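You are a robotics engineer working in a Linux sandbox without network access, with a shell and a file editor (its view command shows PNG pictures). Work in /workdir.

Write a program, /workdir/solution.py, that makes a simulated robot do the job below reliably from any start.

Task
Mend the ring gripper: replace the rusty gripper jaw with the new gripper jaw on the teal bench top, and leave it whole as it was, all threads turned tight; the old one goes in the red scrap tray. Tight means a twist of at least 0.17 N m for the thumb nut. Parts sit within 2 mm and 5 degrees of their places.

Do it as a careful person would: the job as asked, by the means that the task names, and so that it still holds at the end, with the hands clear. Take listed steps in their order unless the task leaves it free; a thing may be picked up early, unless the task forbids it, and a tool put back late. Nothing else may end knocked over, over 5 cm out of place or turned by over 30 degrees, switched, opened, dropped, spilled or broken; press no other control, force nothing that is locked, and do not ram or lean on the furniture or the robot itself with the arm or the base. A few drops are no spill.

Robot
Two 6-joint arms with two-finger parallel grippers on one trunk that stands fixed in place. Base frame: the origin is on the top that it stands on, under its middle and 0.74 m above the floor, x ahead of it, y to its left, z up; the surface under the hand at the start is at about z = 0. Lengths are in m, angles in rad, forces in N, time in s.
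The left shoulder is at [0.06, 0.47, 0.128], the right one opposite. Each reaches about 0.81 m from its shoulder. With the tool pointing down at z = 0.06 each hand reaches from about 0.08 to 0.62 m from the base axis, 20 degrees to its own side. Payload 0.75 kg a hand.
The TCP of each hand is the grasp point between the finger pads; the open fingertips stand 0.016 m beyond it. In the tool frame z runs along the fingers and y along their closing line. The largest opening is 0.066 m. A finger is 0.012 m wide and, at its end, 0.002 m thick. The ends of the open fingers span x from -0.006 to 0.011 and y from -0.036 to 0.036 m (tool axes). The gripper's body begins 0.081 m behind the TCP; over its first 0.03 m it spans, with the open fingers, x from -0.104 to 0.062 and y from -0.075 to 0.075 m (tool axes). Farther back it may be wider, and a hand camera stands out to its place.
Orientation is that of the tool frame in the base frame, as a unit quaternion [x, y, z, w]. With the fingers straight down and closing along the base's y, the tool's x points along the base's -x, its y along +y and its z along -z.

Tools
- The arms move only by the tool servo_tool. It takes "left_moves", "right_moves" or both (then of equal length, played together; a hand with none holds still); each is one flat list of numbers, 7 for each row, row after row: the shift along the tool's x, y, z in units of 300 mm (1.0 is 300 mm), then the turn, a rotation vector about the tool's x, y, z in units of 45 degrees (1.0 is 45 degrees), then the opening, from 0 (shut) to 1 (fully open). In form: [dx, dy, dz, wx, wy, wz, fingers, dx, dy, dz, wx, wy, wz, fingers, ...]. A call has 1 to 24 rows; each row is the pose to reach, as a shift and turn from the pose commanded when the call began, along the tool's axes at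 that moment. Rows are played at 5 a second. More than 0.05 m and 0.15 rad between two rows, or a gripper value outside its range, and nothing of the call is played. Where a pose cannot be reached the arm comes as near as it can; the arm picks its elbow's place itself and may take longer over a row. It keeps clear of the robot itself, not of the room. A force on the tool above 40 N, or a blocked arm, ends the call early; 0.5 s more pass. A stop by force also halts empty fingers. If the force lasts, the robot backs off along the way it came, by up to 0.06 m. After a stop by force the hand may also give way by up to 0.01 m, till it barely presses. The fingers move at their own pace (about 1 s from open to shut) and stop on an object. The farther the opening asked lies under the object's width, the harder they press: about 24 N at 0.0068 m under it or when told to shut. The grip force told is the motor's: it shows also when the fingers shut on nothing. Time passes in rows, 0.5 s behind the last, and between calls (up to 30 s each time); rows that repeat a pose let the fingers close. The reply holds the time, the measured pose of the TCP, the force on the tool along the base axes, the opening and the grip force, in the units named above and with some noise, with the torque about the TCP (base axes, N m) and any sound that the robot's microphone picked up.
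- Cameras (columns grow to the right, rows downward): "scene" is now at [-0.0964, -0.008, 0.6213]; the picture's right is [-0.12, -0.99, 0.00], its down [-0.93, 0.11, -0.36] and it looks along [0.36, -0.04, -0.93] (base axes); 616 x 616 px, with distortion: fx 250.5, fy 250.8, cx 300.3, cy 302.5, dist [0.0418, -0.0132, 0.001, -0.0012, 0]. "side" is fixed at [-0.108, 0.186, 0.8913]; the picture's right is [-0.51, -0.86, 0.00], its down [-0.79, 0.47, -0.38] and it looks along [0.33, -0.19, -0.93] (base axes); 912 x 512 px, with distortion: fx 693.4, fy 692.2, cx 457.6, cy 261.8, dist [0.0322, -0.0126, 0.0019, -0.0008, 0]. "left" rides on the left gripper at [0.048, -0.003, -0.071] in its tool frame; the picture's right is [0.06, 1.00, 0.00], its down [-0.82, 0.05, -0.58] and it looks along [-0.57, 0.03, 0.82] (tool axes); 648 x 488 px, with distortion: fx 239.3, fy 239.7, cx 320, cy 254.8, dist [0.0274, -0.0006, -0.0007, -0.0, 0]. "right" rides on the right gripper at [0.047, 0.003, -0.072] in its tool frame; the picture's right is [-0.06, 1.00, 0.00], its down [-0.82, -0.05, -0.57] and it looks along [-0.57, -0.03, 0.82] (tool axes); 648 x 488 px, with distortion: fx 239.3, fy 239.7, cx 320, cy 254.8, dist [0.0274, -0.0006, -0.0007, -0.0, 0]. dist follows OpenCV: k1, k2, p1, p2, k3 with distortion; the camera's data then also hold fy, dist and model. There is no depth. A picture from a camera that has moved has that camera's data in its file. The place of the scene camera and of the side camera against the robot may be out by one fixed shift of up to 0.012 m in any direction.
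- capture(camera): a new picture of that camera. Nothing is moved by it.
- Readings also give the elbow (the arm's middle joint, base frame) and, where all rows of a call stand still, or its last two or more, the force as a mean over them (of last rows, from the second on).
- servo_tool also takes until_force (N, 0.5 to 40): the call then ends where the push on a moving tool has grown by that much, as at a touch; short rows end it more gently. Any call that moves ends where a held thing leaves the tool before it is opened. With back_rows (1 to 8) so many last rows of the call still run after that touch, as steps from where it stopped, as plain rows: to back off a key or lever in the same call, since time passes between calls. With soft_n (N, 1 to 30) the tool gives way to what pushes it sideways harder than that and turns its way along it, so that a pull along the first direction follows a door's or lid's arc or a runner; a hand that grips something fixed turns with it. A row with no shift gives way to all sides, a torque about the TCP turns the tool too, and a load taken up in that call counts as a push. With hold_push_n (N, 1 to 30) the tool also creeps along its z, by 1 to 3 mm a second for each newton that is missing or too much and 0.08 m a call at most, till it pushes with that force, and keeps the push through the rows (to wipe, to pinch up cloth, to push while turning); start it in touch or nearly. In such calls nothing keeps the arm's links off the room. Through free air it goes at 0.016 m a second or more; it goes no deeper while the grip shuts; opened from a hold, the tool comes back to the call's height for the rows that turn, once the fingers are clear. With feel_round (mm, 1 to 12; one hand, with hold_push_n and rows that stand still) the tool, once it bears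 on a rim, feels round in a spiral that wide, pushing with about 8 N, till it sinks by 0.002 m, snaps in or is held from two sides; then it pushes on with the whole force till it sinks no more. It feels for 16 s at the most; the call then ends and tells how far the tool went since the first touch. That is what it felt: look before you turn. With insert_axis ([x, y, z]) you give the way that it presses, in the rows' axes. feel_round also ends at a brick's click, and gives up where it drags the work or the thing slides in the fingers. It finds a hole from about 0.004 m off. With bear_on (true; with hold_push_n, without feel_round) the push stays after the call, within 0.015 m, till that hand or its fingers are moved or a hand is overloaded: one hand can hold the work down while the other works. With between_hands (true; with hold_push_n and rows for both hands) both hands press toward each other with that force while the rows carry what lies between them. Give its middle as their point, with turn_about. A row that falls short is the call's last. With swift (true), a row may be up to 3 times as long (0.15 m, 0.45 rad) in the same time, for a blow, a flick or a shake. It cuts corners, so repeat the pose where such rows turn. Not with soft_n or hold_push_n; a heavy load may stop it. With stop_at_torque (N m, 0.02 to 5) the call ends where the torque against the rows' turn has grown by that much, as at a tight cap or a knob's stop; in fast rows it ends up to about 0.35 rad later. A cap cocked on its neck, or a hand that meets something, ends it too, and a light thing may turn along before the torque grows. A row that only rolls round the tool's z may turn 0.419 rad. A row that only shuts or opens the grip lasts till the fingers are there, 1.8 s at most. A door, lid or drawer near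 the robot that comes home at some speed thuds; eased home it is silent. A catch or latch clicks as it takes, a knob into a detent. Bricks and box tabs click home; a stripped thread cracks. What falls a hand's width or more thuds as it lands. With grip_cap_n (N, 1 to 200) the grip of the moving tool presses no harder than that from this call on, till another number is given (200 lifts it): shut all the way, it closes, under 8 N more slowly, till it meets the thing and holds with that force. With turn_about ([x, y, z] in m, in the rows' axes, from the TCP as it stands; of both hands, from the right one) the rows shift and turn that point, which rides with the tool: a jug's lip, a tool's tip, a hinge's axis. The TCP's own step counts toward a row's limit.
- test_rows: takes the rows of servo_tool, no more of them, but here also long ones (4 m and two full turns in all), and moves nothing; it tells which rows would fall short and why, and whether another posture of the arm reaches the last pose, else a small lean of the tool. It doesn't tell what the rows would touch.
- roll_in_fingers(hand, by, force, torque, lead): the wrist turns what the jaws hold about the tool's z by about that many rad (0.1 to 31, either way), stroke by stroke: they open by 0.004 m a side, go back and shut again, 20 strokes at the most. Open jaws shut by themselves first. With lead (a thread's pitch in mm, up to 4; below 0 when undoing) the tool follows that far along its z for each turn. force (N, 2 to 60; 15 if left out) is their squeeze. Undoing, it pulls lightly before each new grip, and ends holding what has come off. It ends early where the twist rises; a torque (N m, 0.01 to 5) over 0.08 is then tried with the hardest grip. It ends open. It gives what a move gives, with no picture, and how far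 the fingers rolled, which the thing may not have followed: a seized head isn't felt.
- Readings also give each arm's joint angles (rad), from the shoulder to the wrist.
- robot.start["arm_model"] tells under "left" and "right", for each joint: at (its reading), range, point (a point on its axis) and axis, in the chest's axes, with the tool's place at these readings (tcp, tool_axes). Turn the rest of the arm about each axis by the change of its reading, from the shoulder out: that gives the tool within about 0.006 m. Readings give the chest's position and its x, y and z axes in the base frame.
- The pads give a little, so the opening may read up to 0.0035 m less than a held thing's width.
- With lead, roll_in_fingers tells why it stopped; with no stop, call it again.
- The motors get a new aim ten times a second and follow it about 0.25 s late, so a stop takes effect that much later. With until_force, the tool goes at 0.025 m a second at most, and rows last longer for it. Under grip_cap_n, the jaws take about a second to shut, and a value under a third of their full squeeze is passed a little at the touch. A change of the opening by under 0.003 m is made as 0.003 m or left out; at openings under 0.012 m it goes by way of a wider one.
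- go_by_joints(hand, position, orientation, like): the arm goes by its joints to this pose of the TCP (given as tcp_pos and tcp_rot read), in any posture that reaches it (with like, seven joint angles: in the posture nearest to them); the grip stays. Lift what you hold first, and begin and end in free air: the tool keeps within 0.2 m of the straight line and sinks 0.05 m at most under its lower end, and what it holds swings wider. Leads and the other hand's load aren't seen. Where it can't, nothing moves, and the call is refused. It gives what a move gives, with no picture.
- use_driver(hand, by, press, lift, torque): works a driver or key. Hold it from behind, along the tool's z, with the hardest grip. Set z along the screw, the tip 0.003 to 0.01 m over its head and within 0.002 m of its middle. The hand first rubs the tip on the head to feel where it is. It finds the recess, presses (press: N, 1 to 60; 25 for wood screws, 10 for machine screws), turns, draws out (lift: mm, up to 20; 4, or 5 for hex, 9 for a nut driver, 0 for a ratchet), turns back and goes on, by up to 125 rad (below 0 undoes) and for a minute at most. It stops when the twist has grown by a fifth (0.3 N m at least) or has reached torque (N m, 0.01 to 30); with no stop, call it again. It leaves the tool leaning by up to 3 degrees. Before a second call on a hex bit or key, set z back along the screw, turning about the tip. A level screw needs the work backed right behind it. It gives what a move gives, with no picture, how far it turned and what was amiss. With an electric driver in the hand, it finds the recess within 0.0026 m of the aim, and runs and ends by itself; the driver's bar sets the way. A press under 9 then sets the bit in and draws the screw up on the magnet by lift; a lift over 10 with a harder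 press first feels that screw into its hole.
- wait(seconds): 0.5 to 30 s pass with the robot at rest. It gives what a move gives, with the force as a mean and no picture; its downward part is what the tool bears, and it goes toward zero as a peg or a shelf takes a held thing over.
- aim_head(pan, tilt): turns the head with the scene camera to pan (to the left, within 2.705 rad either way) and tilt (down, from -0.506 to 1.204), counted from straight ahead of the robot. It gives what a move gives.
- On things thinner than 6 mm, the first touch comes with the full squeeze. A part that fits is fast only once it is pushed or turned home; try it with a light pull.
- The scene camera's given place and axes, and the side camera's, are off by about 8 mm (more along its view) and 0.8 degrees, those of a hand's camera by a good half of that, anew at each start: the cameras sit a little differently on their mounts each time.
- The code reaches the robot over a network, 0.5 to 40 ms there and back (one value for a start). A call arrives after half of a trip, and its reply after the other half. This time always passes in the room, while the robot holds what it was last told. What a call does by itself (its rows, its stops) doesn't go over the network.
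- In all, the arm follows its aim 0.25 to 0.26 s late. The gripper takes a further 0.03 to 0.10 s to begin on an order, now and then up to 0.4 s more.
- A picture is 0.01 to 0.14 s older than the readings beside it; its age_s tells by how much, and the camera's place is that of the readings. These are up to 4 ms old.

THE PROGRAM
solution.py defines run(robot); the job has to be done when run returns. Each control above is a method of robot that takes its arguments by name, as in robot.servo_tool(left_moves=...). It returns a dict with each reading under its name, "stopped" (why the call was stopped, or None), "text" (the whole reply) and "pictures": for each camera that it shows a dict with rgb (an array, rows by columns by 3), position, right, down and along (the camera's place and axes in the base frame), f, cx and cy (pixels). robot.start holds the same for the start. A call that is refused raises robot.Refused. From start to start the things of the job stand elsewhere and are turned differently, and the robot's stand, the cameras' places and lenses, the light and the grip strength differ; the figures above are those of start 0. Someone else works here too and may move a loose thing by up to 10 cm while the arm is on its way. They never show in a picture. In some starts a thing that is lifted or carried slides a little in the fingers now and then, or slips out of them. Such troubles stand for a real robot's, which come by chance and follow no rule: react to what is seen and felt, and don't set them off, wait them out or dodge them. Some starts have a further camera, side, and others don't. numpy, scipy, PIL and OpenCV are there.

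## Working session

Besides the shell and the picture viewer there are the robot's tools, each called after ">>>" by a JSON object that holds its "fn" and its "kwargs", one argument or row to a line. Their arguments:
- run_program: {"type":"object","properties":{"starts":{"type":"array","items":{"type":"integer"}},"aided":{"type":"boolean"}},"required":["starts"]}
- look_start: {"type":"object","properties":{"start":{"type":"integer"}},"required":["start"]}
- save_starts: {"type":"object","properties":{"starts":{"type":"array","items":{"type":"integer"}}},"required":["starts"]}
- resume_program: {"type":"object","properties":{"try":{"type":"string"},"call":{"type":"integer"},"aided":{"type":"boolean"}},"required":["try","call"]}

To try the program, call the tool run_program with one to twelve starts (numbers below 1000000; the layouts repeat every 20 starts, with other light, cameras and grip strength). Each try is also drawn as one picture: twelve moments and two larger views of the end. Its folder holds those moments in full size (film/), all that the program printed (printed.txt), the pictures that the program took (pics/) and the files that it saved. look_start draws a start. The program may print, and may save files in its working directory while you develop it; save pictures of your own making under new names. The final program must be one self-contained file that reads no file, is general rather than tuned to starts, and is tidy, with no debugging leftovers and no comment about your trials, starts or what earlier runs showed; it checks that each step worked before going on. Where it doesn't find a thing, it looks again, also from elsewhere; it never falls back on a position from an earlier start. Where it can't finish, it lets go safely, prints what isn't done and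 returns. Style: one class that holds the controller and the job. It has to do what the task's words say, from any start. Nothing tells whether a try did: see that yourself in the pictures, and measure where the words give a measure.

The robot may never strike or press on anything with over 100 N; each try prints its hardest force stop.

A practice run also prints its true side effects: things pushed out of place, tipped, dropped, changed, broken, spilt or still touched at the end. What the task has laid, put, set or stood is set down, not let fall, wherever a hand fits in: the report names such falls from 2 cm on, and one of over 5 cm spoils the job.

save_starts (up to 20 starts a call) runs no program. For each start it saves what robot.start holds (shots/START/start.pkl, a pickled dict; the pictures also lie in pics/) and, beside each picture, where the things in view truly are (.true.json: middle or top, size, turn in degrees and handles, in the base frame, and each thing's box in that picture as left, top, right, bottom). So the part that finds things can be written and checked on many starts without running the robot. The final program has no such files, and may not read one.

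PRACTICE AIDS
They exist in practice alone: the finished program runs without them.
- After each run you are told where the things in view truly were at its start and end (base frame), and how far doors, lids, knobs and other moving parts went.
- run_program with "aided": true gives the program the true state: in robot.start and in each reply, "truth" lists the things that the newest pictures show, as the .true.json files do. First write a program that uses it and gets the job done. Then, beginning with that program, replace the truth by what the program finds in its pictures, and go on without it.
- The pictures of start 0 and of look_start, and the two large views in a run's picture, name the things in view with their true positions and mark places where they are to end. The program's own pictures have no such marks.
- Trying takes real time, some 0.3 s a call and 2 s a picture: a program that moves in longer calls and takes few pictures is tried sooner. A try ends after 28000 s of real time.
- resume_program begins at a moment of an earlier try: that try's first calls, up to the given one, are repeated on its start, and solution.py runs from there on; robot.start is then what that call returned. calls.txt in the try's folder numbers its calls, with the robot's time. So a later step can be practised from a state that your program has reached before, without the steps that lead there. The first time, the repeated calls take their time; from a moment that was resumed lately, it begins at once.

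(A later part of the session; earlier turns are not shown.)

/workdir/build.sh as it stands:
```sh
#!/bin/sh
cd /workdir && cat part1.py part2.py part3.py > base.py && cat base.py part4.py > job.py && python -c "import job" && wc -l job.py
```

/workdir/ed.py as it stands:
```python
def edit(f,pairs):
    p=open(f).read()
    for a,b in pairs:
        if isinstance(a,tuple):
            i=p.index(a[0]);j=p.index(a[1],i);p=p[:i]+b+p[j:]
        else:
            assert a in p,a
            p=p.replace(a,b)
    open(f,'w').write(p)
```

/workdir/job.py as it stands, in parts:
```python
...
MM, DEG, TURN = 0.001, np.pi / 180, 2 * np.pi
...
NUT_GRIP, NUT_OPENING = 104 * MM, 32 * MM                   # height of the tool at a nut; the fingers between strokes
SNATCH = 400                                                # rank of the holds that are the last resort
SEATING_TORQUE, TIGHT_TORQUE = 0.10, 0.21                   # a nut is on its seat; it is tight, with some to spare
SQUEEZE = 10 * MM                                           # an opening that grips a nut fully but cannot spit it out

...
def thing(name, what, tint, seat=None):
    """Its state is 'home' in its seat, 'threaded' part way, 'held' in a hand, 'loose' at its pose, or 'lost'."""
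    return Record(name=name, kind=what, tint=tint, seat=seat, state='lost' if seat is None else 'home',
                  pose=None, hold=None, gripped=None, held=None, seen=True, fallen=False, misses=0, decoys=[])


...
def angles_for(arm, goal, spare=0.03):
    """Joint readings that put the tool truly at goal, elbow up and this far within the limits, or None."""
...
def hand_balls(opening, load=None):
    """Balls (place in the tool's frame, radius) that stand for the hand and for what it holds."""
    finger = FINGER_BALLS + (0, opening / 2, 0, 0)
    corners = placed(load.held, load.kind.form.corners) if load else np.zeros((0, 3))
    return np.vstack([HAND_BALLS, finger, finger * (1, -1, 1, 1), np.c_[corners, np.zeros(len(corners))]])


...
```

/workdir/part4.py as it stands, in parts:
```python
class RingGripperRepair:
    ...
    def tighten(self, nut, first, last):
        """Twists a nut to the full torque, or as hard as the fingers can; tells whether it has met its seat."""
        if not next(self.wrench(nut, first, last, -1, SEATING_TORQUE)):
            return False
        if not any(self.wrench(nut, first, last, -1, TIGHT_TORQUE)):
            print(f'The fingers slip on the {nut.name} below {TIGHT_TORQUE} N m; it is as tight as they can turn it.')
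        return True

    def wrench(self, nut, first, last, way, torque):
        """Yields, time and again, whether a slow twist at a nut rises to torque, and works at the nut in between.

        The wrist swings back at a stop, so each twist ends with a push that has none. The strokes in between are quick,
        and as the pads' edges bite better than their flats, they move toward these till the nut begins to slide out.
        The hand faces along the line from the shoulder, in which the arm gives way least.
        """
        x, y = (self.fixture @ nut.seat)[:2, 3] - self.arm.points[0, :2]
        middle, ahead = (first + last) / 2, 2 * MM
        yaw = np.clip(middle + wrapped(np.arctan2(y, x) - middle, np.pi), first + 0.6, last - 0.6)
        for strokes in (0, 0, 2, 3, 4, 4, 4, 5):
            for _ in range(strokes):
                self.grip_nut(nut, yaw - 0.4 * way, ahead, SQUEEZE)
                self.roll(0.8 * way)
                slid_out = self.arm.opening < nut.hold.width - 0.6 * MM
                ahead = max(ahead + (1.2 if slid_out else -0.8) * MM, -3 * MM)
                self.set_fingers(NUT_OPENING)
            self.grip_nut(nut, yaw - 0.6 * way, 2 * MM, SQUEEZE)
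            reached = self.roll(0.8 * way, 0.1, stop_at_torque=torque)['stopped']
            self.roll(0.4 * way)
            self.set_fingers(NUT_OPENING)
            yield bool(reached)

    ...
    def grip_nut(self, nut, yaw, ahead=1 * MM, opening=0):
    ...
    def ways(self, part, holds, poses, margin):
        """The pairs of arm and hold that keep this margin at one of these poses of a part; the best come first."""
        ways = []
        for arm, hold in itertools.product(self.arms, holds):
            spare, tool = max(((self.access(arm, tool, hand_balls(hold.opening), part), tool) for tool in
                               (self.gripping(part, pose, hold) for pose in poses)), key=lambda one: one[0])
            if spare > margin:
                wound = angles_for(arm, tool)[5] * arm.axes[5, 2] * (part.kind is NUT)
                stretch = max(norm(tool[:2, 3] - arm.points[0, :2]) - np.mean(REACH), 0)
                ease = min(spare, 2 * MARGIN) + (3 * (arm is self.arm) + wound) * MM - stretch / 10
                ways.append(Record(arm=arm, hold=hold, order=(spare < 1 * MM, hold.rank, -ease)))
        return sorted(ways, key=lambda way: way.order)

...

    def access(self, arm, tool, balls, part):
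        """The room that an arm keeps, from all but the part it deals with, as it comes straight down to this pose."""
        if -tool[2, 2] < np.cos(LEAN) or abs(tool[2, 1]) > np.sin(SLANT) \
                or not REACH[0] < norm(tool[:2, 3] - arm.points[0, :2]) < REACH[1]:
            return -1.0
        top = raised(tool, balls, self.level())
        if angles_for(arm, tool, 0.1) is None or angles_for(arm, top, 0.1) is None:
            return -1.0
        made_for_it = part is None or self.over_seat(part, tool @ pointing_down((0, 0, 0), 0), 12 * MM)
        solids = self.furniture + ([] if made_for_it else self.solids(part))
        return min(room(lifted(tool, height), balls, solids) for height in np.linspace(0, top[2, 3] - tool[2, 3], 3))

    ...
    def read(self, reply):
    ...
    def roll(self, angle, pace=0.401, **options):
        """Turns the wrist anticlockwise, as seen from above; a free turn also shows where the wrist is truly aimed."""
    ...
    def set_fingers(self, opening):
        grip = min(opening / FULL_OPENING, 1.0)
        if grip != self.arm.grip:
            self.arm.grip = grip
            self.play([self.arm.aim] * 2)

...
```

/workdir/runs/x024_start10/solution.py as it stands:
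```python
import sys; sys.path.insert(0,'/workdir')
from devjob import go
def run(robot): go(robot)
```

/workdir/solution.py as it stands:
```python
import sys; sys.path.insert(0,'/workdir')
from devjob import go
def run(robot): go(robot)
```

```bash
cd /workdir && cp job.py job_v046.py && grep -n "^SEATING_TORQUE\|fallen=False" part?.py && python - <<'E'
from ed import edit
import glob
def where(s): return [f for f in sorted(glob.glob('part?.py')) if s in open(f).read()][0]
edit(where('SEATING_TORQUE, TIGHT_TORQUE ='),[("SQUEEZE = 10 * MM ","WRIST_DRAG, TORQUE_NOISE = 0.04, 0.07                       # what friction adds to a torque reading; most it scatters\nSQUEEZE = 10 * MM ")])
edit(where('fallen=False, misses=0'),[("fallen=False, misses=0, decoys=[])","fallen=False, misses=0, decoys=[], twists=[])")])
edit('part4.py',[
("""        if not any(self.wrench(nut, first, last, -1, TIGHT_TORQUE)):
            print(f'The fingers slip on the {nut.name} below {TIGHT_TORQUE} N m; it is as tight as they can turn it.')
""","""        nut.twists = []
        if not any(self.wrench(nut, first, last, -1, TIGHT_TORQUE)):
            print(f'The {nut.name} is as tight as the fingers can turn it: about {sorted(nut.twists)[-3]:.2f} N m.')
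"""),
('''"""Yields, time and again, whether a slow twist at a nut rises to torque, and works at the nut in between.''','''"""Yields, time and again, whether a slow twist at a nut rises to torque, and works at the nut in between.'''),
("""                self.roll(0.8 * way)
                slid_out""","""                nut.twists.append(abs(self.roll(0.8 * way)[self.arm.hand + '_wrist_torque'][2]) - WRIST_DRAG)
                slid_out"""),
("""                self.set_fingers(NUT_OPENING)
            self.grip_nut(nut, yaw - 0.6 * way""","""                self.set_fingers(NUT_OPENING)
                if nut.twists[-1] > torque + TORQUE_NOISE:
                    yield True
            self.grip_nut(nut, yaw - 0.6 * way"""),
("self.access(arm, tool, hand_balls(hold.opening), part), tool) for tool in","self.access(arm, tool, hand_balls(hold.opening), part, 0.15), tool) for tool in"),
("    def access(self, arm, tool, balls, part):","    def access(self, arm, tool, balls, part, joint_margin=0.1):"),
("if angles_for(arm, tool, 0.1) is None or angles_for(arm, top, 0.1) is None:","if angles_for(arm, tool, joint_margin) is None or angles_for(arm, top, joint_margin) is None:"),
])
E
./build.sh; diff job_v046.py job.py; awk 'length>120' job.py; python -m pyflakes job.py 2>/dev/null; python -c "import job"; grep -n "open(\|pickle\|truth\|/workdir\|start [0-9]" job.py
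```

```text
part1.py:49:SEATING_TORQUE, TIGHT_TORQUE = 0.10, 0.21                   # a nut is on its seat; it is tight, with some to spare
part2.py:167:                  pose=None, hold=None, gripped=None, held=None, seen=True, fallen=False, misses=0, decoys=[])
1750 job.py
49a50
> WRIST_DRAG, TORQUE_NOISE = 0.04, 0.07                       # what friction adds to a torque reading; most it scatters
306c307
<                   pose=None, hold=None, gripped=None, held=None, seen=True, fallen=False, misses=0, decoys=[])
---
>                   pose=None, hold=None, gripped=None, held=None, seen=True, fallen=False, misses=0, decoys=[], twists=[])
935a937
>         nut.twists = []
937c939
<             print(f'The fingers slip on the {nut.name} below {TIGHT_TORQUE} N m; it is as tight as they can turn it.')
---
>             print(f'The {nut.name} is as tight as the fingers can turn it: about {sorted(nut.twists)[-3]:.2f} N m.')
953c955
<                 self.roll(0.8 * way)
---
>                 nut.twists.append(abs(self.roll(0.8 * way)[self.arm.hand + '_wrist_torque'][2]) - WRIST_DRAG)
956a959,960
>                 if nut.twists[-1] > torque + TORQUE_NOISE:
>                     yield True
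1044c1048
<             spare, tool = max(((self.access(arm, tool, hand_balls(hold.opening), part), tool) for tool in
---
>             spare, tool = max(((self.access(arm, tool, hand_balls(hold.opening), part, 0.15), tool) for tool in
1419c1423
<     def access(self, arm, tool, balls, part):
---
>     def access(self, arm, tool, balls, part, joint_margin=0.1):
1425c1429
<         if angles_for(arm, tool, 0.1) is None or angles_for(arm, top, 0.1) is None:
---
>         if angles_for(arm, tool, joint_margin) is None or angles_for(arm, top, joint_margin) is None:
                  pose=None, hold=None, gripped=None, held=None, seen=True, fallen=False, misses=0, decoys=[], twists=[])
```

```bash
cd /workdir && python - <<'E'
from ed import edit
edit('part2.py',[("""                  pose=None, hold=None, gripped=None, held=None, seen=True, fallen=False, misses=0, decoys=[], twists=[])""","""                  pose=None, hold=None, gripped=None, held=None, seen=True, fallen=False,
                  misses=0, decoys=[], twists=[])""")])
edit('part4.py',[('''"""Yields, time and again, whether a slow twist at a nut rises to torque, and works at the nut in between.''','''"""Yields, time and again, whether a twist at a nut rises to torque; slow twists measure, quick ones work.'''),
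("The wrist swings back at a stop, so each twist ends with a push that has none. The strokes in between are quick,\n        and as the pads' edges bite better than their flats, they move toward these till the nut begins to slide out.",
 "The wrist swings back at a stop, so each slow twist ends with a push that has none. As the pads' edges bite\n        better than their flats, the quick strokes move toward these till the nut begins to slide out.")])
E
./build.sh; awk 'length>120' job.py; sed -n 932,970p job.py; cp job.py solution.py; python -c "import solution"; grep -c "^class " solution.py
```

```text
1751 job.py
        nut.state = 'threaded'

    def tighten(self, nut, first, last):
        """Twists a nut to the full torque, or as hard as the fingers can; tells whether it has met its seat."""
        if not next(self.wrench(nut, first, last, -1, SEATING_TORQUE)):
            return False
        nut.twists = []
        if not any(self.wrench(nut, first, last, -1, TIGHT_TORQUE)):
            print(f'The {nut.name} is as tight as the fingers can turn it: about {sorted(nut.twists)[-3]:.2f} N m.')
        return True

    def wrench(self, nut, first, last, way, torque):
        """Yields, time and again, whether a twist at a nut rises to torque; slow twists measure, quick ones work.

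        The wrist swings back at a stop, so each slow twist ends with a push that has none. As the pads' edges bite
        better than their flats, the quick strokes move toward these till the nut begins to slide out.
        The hand faces along the line from the shoulder, in which the arm gives way least.
        """
        x, y = (self.fixture @ nut.seat)[:2, 3] - self.arm.points[0, :2]
        middle, ahead = (first + last) / 2, 2 * MM
        yaw = np.clip(middle + wrapped(np.arctan2(y, x) - middle, np.pi), first + 0.6, last - 0.6)
        for strokes in (0, 0, 2, 3, 4, 4, 4, 5):
            for _ in range(strokes):
                self.grip_nut(nut, yaw - 0.4 * way, ahead, SQUEEZE)
                nut.twists.append(abs(self.roll(0.8 * way)[self.arm.hand + '_wrist_torque'][2]) - WRIST_DRAG)
                slid_out = self.arm.opening < nut.hold.width - 0.6 * MM
                ahead = max(ahead + (1.2 if slid_out else -0.8) * MM, -3 * MM)
                self.set_fingers(NUT_OPENING)
                if nut.twists[-1] > torque + TORQUE_NOISE:
                    yield True
            self.grip_nut(nut, yaw - 0.6 * way, 2 * MM, SQUEEZE)
            reached = self.roll(0.8 * way, 0.1, stop_at_torque=torque)['stopped']
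            self.roll(0.4 * way)
            self.set_fingers(NUT_OPENING)
            yield bool(reached)

    def wrist_span(self, nut):
        """The first and last heading of the longest turn that the hand has room for over a nut's stud."""
        step, balls = TURN / 36, hand_balls(NUT_OPENING)
1
```

>>> {"fn": "run_program", "kwargs": {
  "starts": [207,208,209,210,211,212,213,214,215,216,217,218]
}}

```text
start 207: the program ran to its end; ended at 1130 s after 893 calls; force stops 0; side effects: none; picture: runs/047_start207/film.png
truly, at the start (base frame, m): gripper jaw middle [0.324, 0.161, 0.024], turned -156.0 degrees; gripper jaw middle [0.272, 0.043, 0.066], turned 30.0 degrees; gripper jaw middle [0.228, 0.043, 0.066], turned 150.0 degrees; jaw cover middle [0.25, 0.03, 0.072], turned -90.0 degrees; guard ring middle [0.25, 0.03, 0.075], turned -90.0 degrees; thumb nut middle [0.289, 0.008, 0.086], turned -90.0 degrees; thumb nut middle [0.25, 0.075, 0.086], turned -90.0 degrees; thumb nut middle [0.211, 0.008, 0.086], turned -90.0 degrees; rusty gripper jaw middle [0.25, 0.005, 0.066], turned -90.0 degrees; red scrap tray top [0.147, -0.201, 0.004], turned -96.0 degrees; leaflet middle [0.503, 0.026, 0.133], turned -90.0 degrees; scrap tray middle [0.147, -0.201, 0.015], turned -96.0 degrees
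truly, at the end (base frame, m): gripper jaw middle [0.25, 0.004, 0.066], turned -90.0 degrees; gripper jaw middle [0.272, 0.043, 0.066], turned 30.0 degrees; gripper jaw middle [0.228, 0.043, 0.066], turned 150.0 degrees; jaw cover middle [0.25, 0.03, 0.072], turned -90.0 degrees; guard ring middle [0.25, 0.029, 0.075], turned -90.0 degrees; thumb nut middle [0.289, 0.008, 0.086], turned 9.0 degrees; thumb nut middle [0.25, 0.075, 0.086], turned 37.0 degrees; thumb nut middle [0.211, 0.008, 0.086], turned -11.0 degrees; rusty gripper jaw middle [0.145, -0.203, 0.028], turned 0.0 degrees; red scrap tray top [0.147, -0.201, 0.004], turned -96.0 degrees; scrap tray middle [0.147, -0.201, 0.015], turned -96.0 degrees
Trying to fit the jaw cover: the jaw cover is not where it was
Trying to screw on the thumb nut 2: the thumb nut 2 has slid in the fingers
The ring gripper is mended.

start 208: the program ran to its end; ended at 1214 s after 986 calls; force stops 0; side effects: none; picture: runs/047_start208/film.png
truly, at the start (base frame, m): gripper jaw middle [0.245, 0.206, 0.024], turned -5.0 degrees; gripper jaw middle [0.122, 0.093, 0.066], turned 30.0 degrees; gripper jaw middle [0.078, 0.093, 0.066], turned 150.0 degrees; jaw cover middle [0.1, 0.08, 0.072], turned -90.0 degrees; guard ring middle [0.1, 0.08, 0.075], turned -90.0 degrees; thumb nut middle [0.139, 0.058, 0.086], turned -90.0 degrees; thumb nut middle [0.1, 0.125, 0.086], turned -90.0 degrees; thumb nut middle [0.061, 0.058, 0.086], turned -90.0 degrees; rusty gripper jaw middle [0.1, 0.055, 0.066], turned -90.0 degrees; red scrap tray top [0.063, -0.134, 0.004], turned -97.0 degrees; leaflet middle [0.348, -0.044, 0.133], turned -93.0 degrees
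truly, at the end (base frame, m): gripper jaw middle [0.1, 0.054, 0.066], turned -90.0 degrees; gripper jaw middle [0.122, 0.093, 0.066], turned 30.0 degrees; gripper jaw middle [0.078, 0.093, 0.066], turned 150.0 degrees; jaw cover middle [0.1, 0.08, 0.072], turned -90.0 degrees; guard ring middle [0.1, 0.08, 0.075], turned -90.0 degrees; thumb nut middle [0.139, 0.058, 0.086], turned 75.0 degrees; thumb nut middle [0.1, 0.125, 0.086], turned -72.0 degrees; thumb nut middle [0.061, 0.058, 0.086], turned 18.0 degrees; rusty gripper jaw middle [0.062, -0.133, 0.028], turned 0.0 degrees; red scrap tray top [0.063, -0.134, 0.004], turned -97.0 degrees
The ring gripper is mended.

start 209: the program ran to its end; ended at 1328 s after 1097 calls; force stops 0; side effects: none; picture: runs/047_start209/film.png
truly, at the start (base frame, m): gripper jaw middle [0.12, 0.196, 0.024], turned -77.0 degrees; gripper jaw middle [0.372, 0.143, 0.066], turned 30.0 degrees; gripper jaw middle [0.328, 0.143, 0.066], turned 150.0 degrees; jaw cover middle [0.35, 0.13, 0.072], turned -90.0 degrees; guard ring middle [0.35, 0.13, 0.075], turned -90.0 degrees; thumb nut middle [0.389, 0.108, 0.086], turned -90.0 degrees; thumb nut middle [0.35, 0.175, 0.086], turned -90.0 degrees; thumb nut middle [0.311, 0.108, 0.086], turned -90.0 degrees; rusty gripper jaw middle [0.35, 0.105, 0.066], turned -90.0 degrees; red scrap tray top [0.334, -0.127, 0.004], turned -94.0 degrees; scrap tray middle [0.334, -0.127, 0.015], turned -94.0 degrees; leaflet middle [0.559, 0.195, 0.133], turned -86.0 degrees
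truly, at the end (base frame, m): gripper jaw middle [0.35, 0.104, 0.066], turned -89.0 degrees; gripper jaw middle [0.372, 0.143, 0.066], turned 30.0 degrees; gripper jaw middle [0.328, 0.143, 0.066], turned 150.0 degrees; jaw cover middle [0.35, 0.13, 0.072], turned -90.0 degrees; guard ring middle [0.35, 0.129, 0.075], turned -90.0 degrees; thumb nut middle [0.389, 0.108, 0.086], turned -131.0 degrees; thumb nut middle [0.35, 0.175, 0.086], turned 57.0 degrees; thumb nut middle [0.311, 0.108, 0.086], turned 36.0 degrees; rusty gripper jaw middle [0.334, -0.126, 0.028], turned 1.0 degrees; red scrap tray top [0.334, -0.127, 0.004], turned -94.0 degrees; scrap tray middle [0.334, -0.127, 0.015], turned -94.0 degrees
Trying to fit the guard ring: the guard ring slipped out of the fingers
The ring gripper is mended.

start 210: the program ran to its end; ended at 1083 s after 824 calls; force stops 0; side effects: none; picture: runs/047_start210/film.png
truly, at the start (base frame, m): gripper jaw middle [0.293, -0.01, 0.024], turned -94.0 degrees; gripper jaw middle [0.222, 0.043, 0.066], turned 30.0 degrees; gripper jaw middle [0.178, 0.043, 0.066], turned 150.0 degrees; jaw cover middle [0.2, 0.03, 0.072], turned -90.0 degrees; guard ring middle [0.2, 0.03, 0.075], turned -90.0 degrees; thumb nut middle [0.239, 0.008, 0.086], turned -90.0 degrees; thumb nut middle [0.2, 0.075, 0.086], turned -90.0 degrees; thumb nut middle [0.161, 0.008, 0.086], turned -90.0 degrees; rusty gripper jaw middle [0.2, 0.005, 0.066], turned -90.0 degrees; red scrap tray top [0.183, -0.199, 0.004], turned -64.0 degrees; leaflet middle [0.437, 0.066, 0.133], turned -90.0 degrees; scrap tray middle [0.183, -0.199, 0.015], turned -64.0 degrees
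truly, at the end (base frame, m): gripper jaw middle [0.2, 0.004, 0.066], turned -90.0 degrees; gripper jaw middle [0.222, 0.043, 0.066], turned 30.0 degrees; gripper jaw middle [0.178, 0.043, 0.066], turned 150.0 degrees; jaw cover middle [0.2, 0.03, 0.072], turned -90.0 degrees; guard ring middle [0.2, 0.03, 0.075], turned -90.0 degrees; thumb nut middle [0.239, 0.008, 0.086], turned -25.0 degrees; thumb nut middle [0.2, 0.075, 0.086], turned 32.0 degrees; thumb nut middle [0.161, 0.008, 0.086], turned 1.0 degrees; rusty gripper jaw middle [0.183, -0.202, 0.028], turned 1.0 degrees; red scrap tray top [0.183, -0.199, 0.004], turned -64.0 degrees; scrap tray middle [0.183, -0.199, 0.015], turned -64.0 degrees
The ring gripper is mended.

start 211: the program ran to its end; ended at 1237 s after 960 calls; force stops 0; side effects: none; picture: runs/047_start211/film.png
truly, at the start (base frame, m): gripper jaw middle [0.322, 0.134, 0.024], turned -113.0 degrees; gripper jaw middle [0.222, 0.093, 0.066], turned 30.0 degrees; gripper jaw middle [0.178, 0.093, 0.066], turned 150.0 degrees; jaw cover middle [0.2, 0.08, 0.072], turned -90.0 degrees; guard ring middle [0.2, 0.08, 0.075], turned -90.0 degrees; thumb nut middle [0.239, 0.058, 0.086], turned -90.0 degrees; thumb nut middle [0.2, 0.125, 0.086], turned -90.0 degrees; thumb nut middle [0.161, 0.058, 0.086], turned -90.0 degrees; rusty gripper jaw middle [0.2, 0.055, 0.066], turned -90.0 degrees; red scrap tray top [0.199, -0.207, 0.004], turned -125.0 degrees; scrap tray middle [0.199, -0.207, 0.015], turned -125.0 degrees; leaflet middle [0.463, 0.205, 0.133], turned -88.0 degrees
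truly, at the end (base frame, m): gripper jaw middle [0.2, 0.055, 0.066], turned -90.0 degrees; gripper jaw middle [0.222, 0.093, 0.066], turned 30.0 degrees; gripper jaw middle [0.178, 0.093, 0.066], turned 150.0 degrees; jaw cover middle [0.2, 0.08, 0.072], turned -90.0 degrees; guard ring middle [0.2, 0.08, 0.075], turned -90.0 degrees; thumb nut middle [0.239, 0.058, 0.086], turned 43.0 degrees; thumb nut middle [0.2, 0.125, 0.086], turned 62.0 degrees; thumb nut middle [0.161, 0.058, 0.086], turned 49.0 degrees; rusty gripper jaw middle [0.196, -0.211, 0.028], turned 0.0 degrees; red scrap tray top [0.199, -0.207, 0.004], turned -125.0 degrees; scrap tray middle [0.199, -0.207, 0.015], turned -125.0 degrees; leaflet middle [0.463, 0.205, 0.133], turned -88.0 degrees
Trying to take off the thumb nut 2: the thumb nut 2 slipped out of the fingers
The ring gripper is mended.

start 212: the program ran to its end; ended at 1088 s after 807 calls; force stops 0; side effects: none; picture: runs/047_start212/film.png
truly, at the start (base frame, m): gripper jaw middle [0.239, 0.157, 0.024], turned -10.0 degrees; gripper jaw middle [0.272, 0.043, 0.066], turned 30.0 degrees; gripper jaw middle [0.228, 0.043, 0.066], turned 150.0 degrees; jaw cover middle [0.25, 0.03, 0.072], turned -90.0 degrees; guard ring middle [0.25, 0.03, 0.075], turned -90.0 degrees; thumb nut middle [0.289, 0.008, 0.086], turned -90.0 degrees; thumb nut middle [0.25, 0.075, 0.086], turned -90.0 degrees; thumb nut middle [0.211, 0.008, 0.086], turned -90.0 degrees; rusty gripper jaw middle [0.25, 0.005, 0.066], turned -90.0 degrees; red scrap tray top [0.193, -0.157, 0.004], turned -60.0 degrees; leaflet middle [0.525, -0.03, 0.133], turned -93.0 degrees; scrap tray middle [0.193, -0.157, 0.015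], turned -60.0 degrees
truly, at the end (base frame, m): gripper jaw middle [0.25, 0.004, 0.066], turned -91.0 degrees; gripper jaw middle [0.272, 0.043, 0.066], turned 30.0 degrees; gripper jaw middle [0.228, 0.043, 0.066], turned 150.0 degrees; jaw cover middle [0.25, 0.03, 0.072], turned -90.0 degrees; guard ring middle [0.249, 0.03, 0.075], turned -90.0 degrees; thumb nut middle [0.289, 0.008, 0.086], turned 44.0 degrees; thumb nut middle [0.25, 0.075, 0.086], turned 38.0 degrees; thumb nut middle [0.211, 0.008, 0.086], turned 79.0 degrees; rusty gripper jaw middle [0.19, -0.157, 0.028], turned 0.0 degrees; red scrap tray top [0.193, -0.157, 0.004], turned -60.0 degrees; scrap tray middle [0.193, -0.157, 0.015], turned -60.0 degrees
The ring gripper is mended.

start 213: the program ran to its end; ended at 1082 s after 834 calls; force stops 0; side effects: none; picture: runs/047_start213/film.png
truly, at the start (base frame, m): gripper jaw middle [0.318, -0.085, 0.024], turned 93.0 degrees; gripper jaw middle [0.322, 0.093, 0.066], turned 30.0 degrees; gripper jaw middle [0.278, 0.093, 0.066], turned 150.0 degrees; jaw cover middle [0.3, 0.08, 0.072], turned -90.0 degrees; guard ring middle [0.3, 0.08, 0.075], turned -90.0 degrees; thumb nut middle [0.339, 0.058, 0.086], turned -90.0 degrees; thumb nut middle [0.3, 0.125, 0.086], turned -90.0 degrees; thumb nut middle [0.261, 0.058, 0.086], turned -90.0 degrees; rusty gripper jaw middle [0.3, 0.055, 0.066], turned -90.0 degrees; red scrap tray top [0.209, -0.076, 0.004], turned -57.0 degrees; scrap tray middle [0.209, -0.076, 0.015], turned -57.0 degrees; leaflet middle [0.52, 0.08, 0.133], turned -103.0 degrees
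truly, at the end (base frame, m): gripper jaw middle [0.3, 0.055, 0.066], turned -90.0 degrees; gripper jaw middle [0.322, 0.093, 0.066], turned 30.0 degrees; gripper jaw middle [0.278, 0.093, 0.066], turned 150.0 degrees; jaw cover middle [0.3, 0.08, 0.072], turned -90.0 degrees; guard ring middle [0.3, 0.08, 0.075], turned -90.0 degrees; thumb nut middle [0.339, 0.058, 0.086], turned -70.0 degrees; thumb nut middle [0.3, 0.125, 0.086], turned 45.0 degrees; thumb nut middle [0.261, 0.058, 0.086], turned 42.0 degrees; rusty gripper jaw middle [0.196, -0.057, 0.028], turned 1.0 degrees; red scrap tray top [0.209, -0.076, 0.004], turned -57.0 degrees
The ring gripper is mended.

start 214: the program ran to its end; ended at 1051 s after 788 calls; force stops 0; side effects: none; picture: runs/047_start214/film.png
truly, at the start (base frame, m): gripper jaw middle [0.042, 0.155, 0.024], turned -34.0 degrees; gripper jaw middle [0.172, -0.007, 0.066], turned 30.0 degrees; gripper jaw middle [0.128, -0.007, 0.066], turned 150.0 degrees; jaw cover middle [0.15, -0.02, 0.072], turned -90.0 degrees; guard ring middle [0.15, -0.02, 0.075], turned -90.0 degrees; thumb nut middle [0.189, -0.042, 0.086], turned -90.0 degrees; thumb nut middle [0.15, 0.025, 0.086], turned -90.0 degrees; thumb nut middle [0.111, -0.042, 0.086], turned -90.0 degrees; rusty gripper jaw middle [0.15, -0.045, 0.066], turned -90.0 degrees; red scrap tray top [0.214, -0.307, 0.004], turned -98.0 degrees; leaflet middle [0.431, -0.051, 0.133], turned -91.0 degrees; scrap tray middle [0.214, -0.307, 0.015], turned -98.0 degrees
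truly, at the end (base frame, m): gripper jaw middle [0.15, -0.045, 0.066], turned -89.0 degrees; gripper jaw middle [0.172, -0.007, 0.066], turned 30.0 degrees; gripper jaw middle [0.128, -0.007, 0.066], turned 150.0 degrees; jaw cover middle [0.15, -0.02, 0.072], turned -90.0 degrees; guard ring middle [0.15, -0.021, 0.075], turned -90.0 degrees; thumb nut middle [0.189, -0.042, 0.086], turned -28.0 degrees; thumb nut middle [0.15, 0.025, 0.086], turned 54.0 degrees; thumb nut middle [0.111, -0.042, 0.086], turned -17.0 degrees; rusty gripper jaw middle [0.213, -0.307, 0.028], turned -1.0 degrees; red scrap tray top [0.214, -0.307, 0.004], turned -98.0 degrees; scrap tray middle [0.214, -0.307, 0.015], turned -98.0 degrees
The ring gripper is mended.

start 215: the program ran to its end; ended at 1145 s after 827 calls; force stops 0; side effects: none; picture: runs/047_start215/film.png
truly, at the start (base frame, m): gripper jaw middle [0.185, 0.235, 0.024], turned -84.0 degrees; gripper jaw middle [0.172, 0.093, 0.066], turned 30.0 degrees; gripper jaw middle [0.128, 0.093, 0.066], turned 150.0 degrees; jaw cover middle [0.15, 0.08, 0.072], turned -90.0 degrees; guard ring middle [0.15, 0.08, 0.075], turned -90.0 degrees; thumb nut middle [0.189, 0.058, 0.086], turned -90.0 degrees; thumb nut middle [0.15, 0.125, 0.086], turned -90.0 degrees; thumb nut middle [0.111, 0.058, 0.086], turned -90.0 degrees; rusty gripper jaw middle [0.15, 0.055, 0.066], turned -90.0 degrees; red scrap tray top [0.126, -0.107, 0.004], turned -94.0 degrees
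truly, at the end (base frame, m): gripper jaw middle [0.15, 0.055, 0.066], turned -90.0 degrees; gripper jaw middle [0.172, 0.093, 0.066], turned 30.0 degrees; gripper jaw middle [0.128, 0.093, 0.066], turned 150.0 degrees; jaw cover middle [0.15, 0.08, 0.072], turned -90.0 degrees; guard ring middle [0.15, 0.08, 0.075], turned -90.0 degrees; thumb nut middle [0.189, 0.058, 0.086], turned 65.0 degrees; thumb nut middle [0.15, 0.125, 0.086], turned 32.0 degrees; thumb nut middle [0.111, 0.058, 0.086], turned 61.0 degrees; rusty gripper jaw middle [0.128, -0.105, 0.028], turned -1.0 degrees; red scrap tray top [0.126, -0.107, 0.004], turned -94.0 degrees; leaflet middle [0.39, 0.09, 0.133], turned -80.0 degrees
Trying to fit the jaw cover: the jaw cover is not where it was
Trying to fit the jaw cover: the jaw cover is not where it was
The ring gripper is mended.

start 216: the program ran to its end; ended at 1139 s after 902 calls; force stops 0; side effects: none; picture: runs/047_start216/film.png
truly, at the start (base frame, m): gripper jaw middle [0.371, 0.074, 0.024], turned -84.0 degrees; gripper jaw middle [0.272, -0.007, 0.066], turned 30.0 degrees; gripper jaw middle [0.228, -0.007, 0.066], turned 150.0 degrees; jaw cover middle [0.25, -0.02, 0.072], turned -90.0 degrees; guard ring middle [0.25, -0.02, 0.075], turned -90.0 degrees; thumb nut middle [0.289, -0.042, 0.086], turned -90.0 degrees; thumb nut middle [0.25, 0.025, 0.086], turned -90.0 degrees; thumb nut middle [0.211, -0.042, 0.086], turned -90.0 degrees; rusty gripper jaw middle [0.25, -0.045, 0.066], turned -90.0 degrees; red scrap tray top [0.188, -0.32, 0.004], turned -76.0 degrees; leaflet middle [0.525, -0.149, 0.133], turned -85.0 degrees; scrap tray middle [0.188, -0.32, 0.015], turned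 -76.0 degrees
truly, at the end (base frame, m): gripper jaw middle [0.25, -0.046, 0.066], turned -90.0 degrees; gripper jaw middle [0.272, -0.007, 0.066], turned 30.0 degrees; gripper jaw middle [0.228, -0.007, 0.066], turned 150.0 degrees; jaw cover middle [0.251, -0.02, 0.072], turned -90.0 degrees; guard ring middle [0.251, -0.02, 0.075], turned -90.0 degrees; thumb nut middle [0.289, -0.042, 0.086], turned 41.0 degrees; thumb nut middle [0.25, 0.025, 0.086], turned 50.0 degrees; thumb nut middle [0.211, -0.042, 0.086], turned 26.0 degrees; rusty gripper jaw middle [0.187, -0.32, 0.028], turned 1.0 degrees; red scrap tray top [0.188, -0.32, 0.004], turned -76.0 degrees; scrap tray middle [0.188, -0.32, 0.015], turned -76.0 degrees
The ring gripper is mended.

start 217: the program ran to its end; ended at 1115 s after 819 calls; force stops 0; side effects: none; picture: runs/047_start217/film.png
truly, at the start (base frame, m): gripper jaw middle [0.165, 0.226, 0.024], turned 83.0 degrees; gripper jaw middle [0.272, 0.043, 0.066], turned 30.0 degrees; gripper jaw middle [0.228, 0.043, 0.066], turned 150.0 degrees; jaw cover middle [0.25, 0.03, 0.072], turned -90.0 degrees; guard ring middle [0.25, 0.03, 0.075], turned -90.0 degrees; thumb nut middle [0.289, 0.008, 0.086], turned -90.0 degrees; thumb nut middle [0.25, 0.075, 0.086], turned -90.0 degrees; thumb nut middle [0.211, 0.008, 0.086], turned -90.0 degrees; rusty gripper jaw middle [0.25, 0.005, 0.066], turned -90.0 degrees; red scrap tray top [0.105, -0.245, 0.004], turned -65.0 degrees; leaflet middle [0.464, 0.117, 0.133], turned -91.0 degrees; scrap tray middle [0.105, -0.245, 0.015], turned -65.0 degrees
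truly, at the end (base frame, m): gripper jaw middle [0.25, 0.005, 0.066], turned -90.0 degrees; gripper jaw middle [0.272, 0.043, 0.066], turned 30.0 degrees; gripper jaw middle [0.228, 0.043, 0.066], turned 150.0 degrees; jaw cover middle [0.25, 0.03, 0.072], turned -90.0 degrees; guard ring middle [0.25, 0.03, 0.075], turned -90.0 degrees; thumb nut middle [0.289, 0.008, 0.086], turned -19.0 degrees; thumb nut middle [0.25, 0.075, 0.086], turned 42.0 degrees; thumb nut middle [0.211, 0.008, 0.086], turned -145.0 degrees; rusty gripper jaw middle [0.102, -0.246, 0.028], turned 0.0 degrees; red scrap tray top [0.105, -0.245, 0.004], turned -65.0 degrees; scrap tray middle [0.105, -0.245, 0.015], turned -65.0 degrees
Trying to fit the guard ring: the guard ring slipped out of the fingers
The ring gripper is mended.

start 218: the program ran to its end; ended at 1119 s after 866 calls; force stops 0; side effects: none; picture: runs/047_start218/film.png
truly, at the start (base frame, m): gripper jaw middle [0.239, 0.228, 0.024], turned 52.0 degrees; gripper jaw middle [0.172, 0.043, 0.066], turned 30.0 degrees; gripper jaw middle [0.128, 0.043, 0.066], turned 150.0 degrees; jaw cover middle [0.15, 0.03, 0.072], turned -90.0 degrees; guard ring middle [0.15, 0.03, 0.075], turned -90.0 degrees; thumb nut middle [0.189, 0.008, 0.086], turned -90.0 degrees; thumb nut middle [0.15, 0.075, 0.086], turned -90.0 degrees; thumb nut middle [0.111, 0.008, 0.086], turned -90.0 degrees; rusty gripper jaw middle [0.15, 0.005, 0.066], turned -90.0 degrees; red scrap tray top [0.22, -0.218, 0.004], turned -95.0 degrees; leaflet middle [0.432, 0.109, 0.133], turned -88.0 degrees; scrap tray middle [0.22, -0.218, 0.015], turned -95.0 degrees
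truly, at the end (base frame, m): gripper jaw middle [0.15, 0.004, 0.066], turned -89.0 degrees; gripper jaw middle [0.172, 0.043, 0.066], turned 30.0 degrees; gripper jaw middle [0.128, 0.043, 0.066], turned 150.0 degrees; jaw cover middle [0.15, 0.03, 0.072], turned -90.0 degrees; guard ring middle [0.15, 0.03, 0.075], turned -90.0 degrees; thumb nut middle [0.189, 0.008, 0.086], turned 27.0 degrees; thumb nut middle [0.15, 0.075, 0.086], turned 40.0 degrees; thumb nut middle [0.111, 0.008, 0.086], turned -11.0 degrees; rusty gripper jaw middle [0.224, -0.22, 0.028], turned 0.0 degrees; red scrap tray top [0.22, -0.218, 0.004], turned -95.0 degrees; scrap tray middle [0.22, -0.218, 0.015], turned -95.0 degrees; leaflet middle [0.432, 0.109, 0.133], turned -88.0 degrees
The ring gripper is mended.
```

```bash
cd /workdir && md5sum solution.py job.py && cp solution.py final_047.py && ls runs/047_start209 && python - <<'E'
import glob,cv2,numpy as np
ims=[]
for r in sorted(glob.glob('runs/047_*')):
    f=sorted([p for p in glob.glob(r+'/pics/*.png') if 'scene' not in p and 'side' not in p],key=lambda p:int(p.split('/')[-1].split('_')[0]))[-1]
    im=cv2.imread(f)[20:340,150:490].copy();cv2.putText(im,r[-3:],(5,25),0,.8,(0,255,255),2);ims.append(im)
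cv2.imwrite('v/end047.png',np.vstack([np.hstack(ims[i:i+4]) for i in (0,4,8)]))
E
```

```text
be307ffc0160d536bd9cb064bfabf670  solution.py
be307ffc0160d536bd9cb064bfabf670  job.py
calls.txt
film
film.png
pics
printed.txt
solution.py
```

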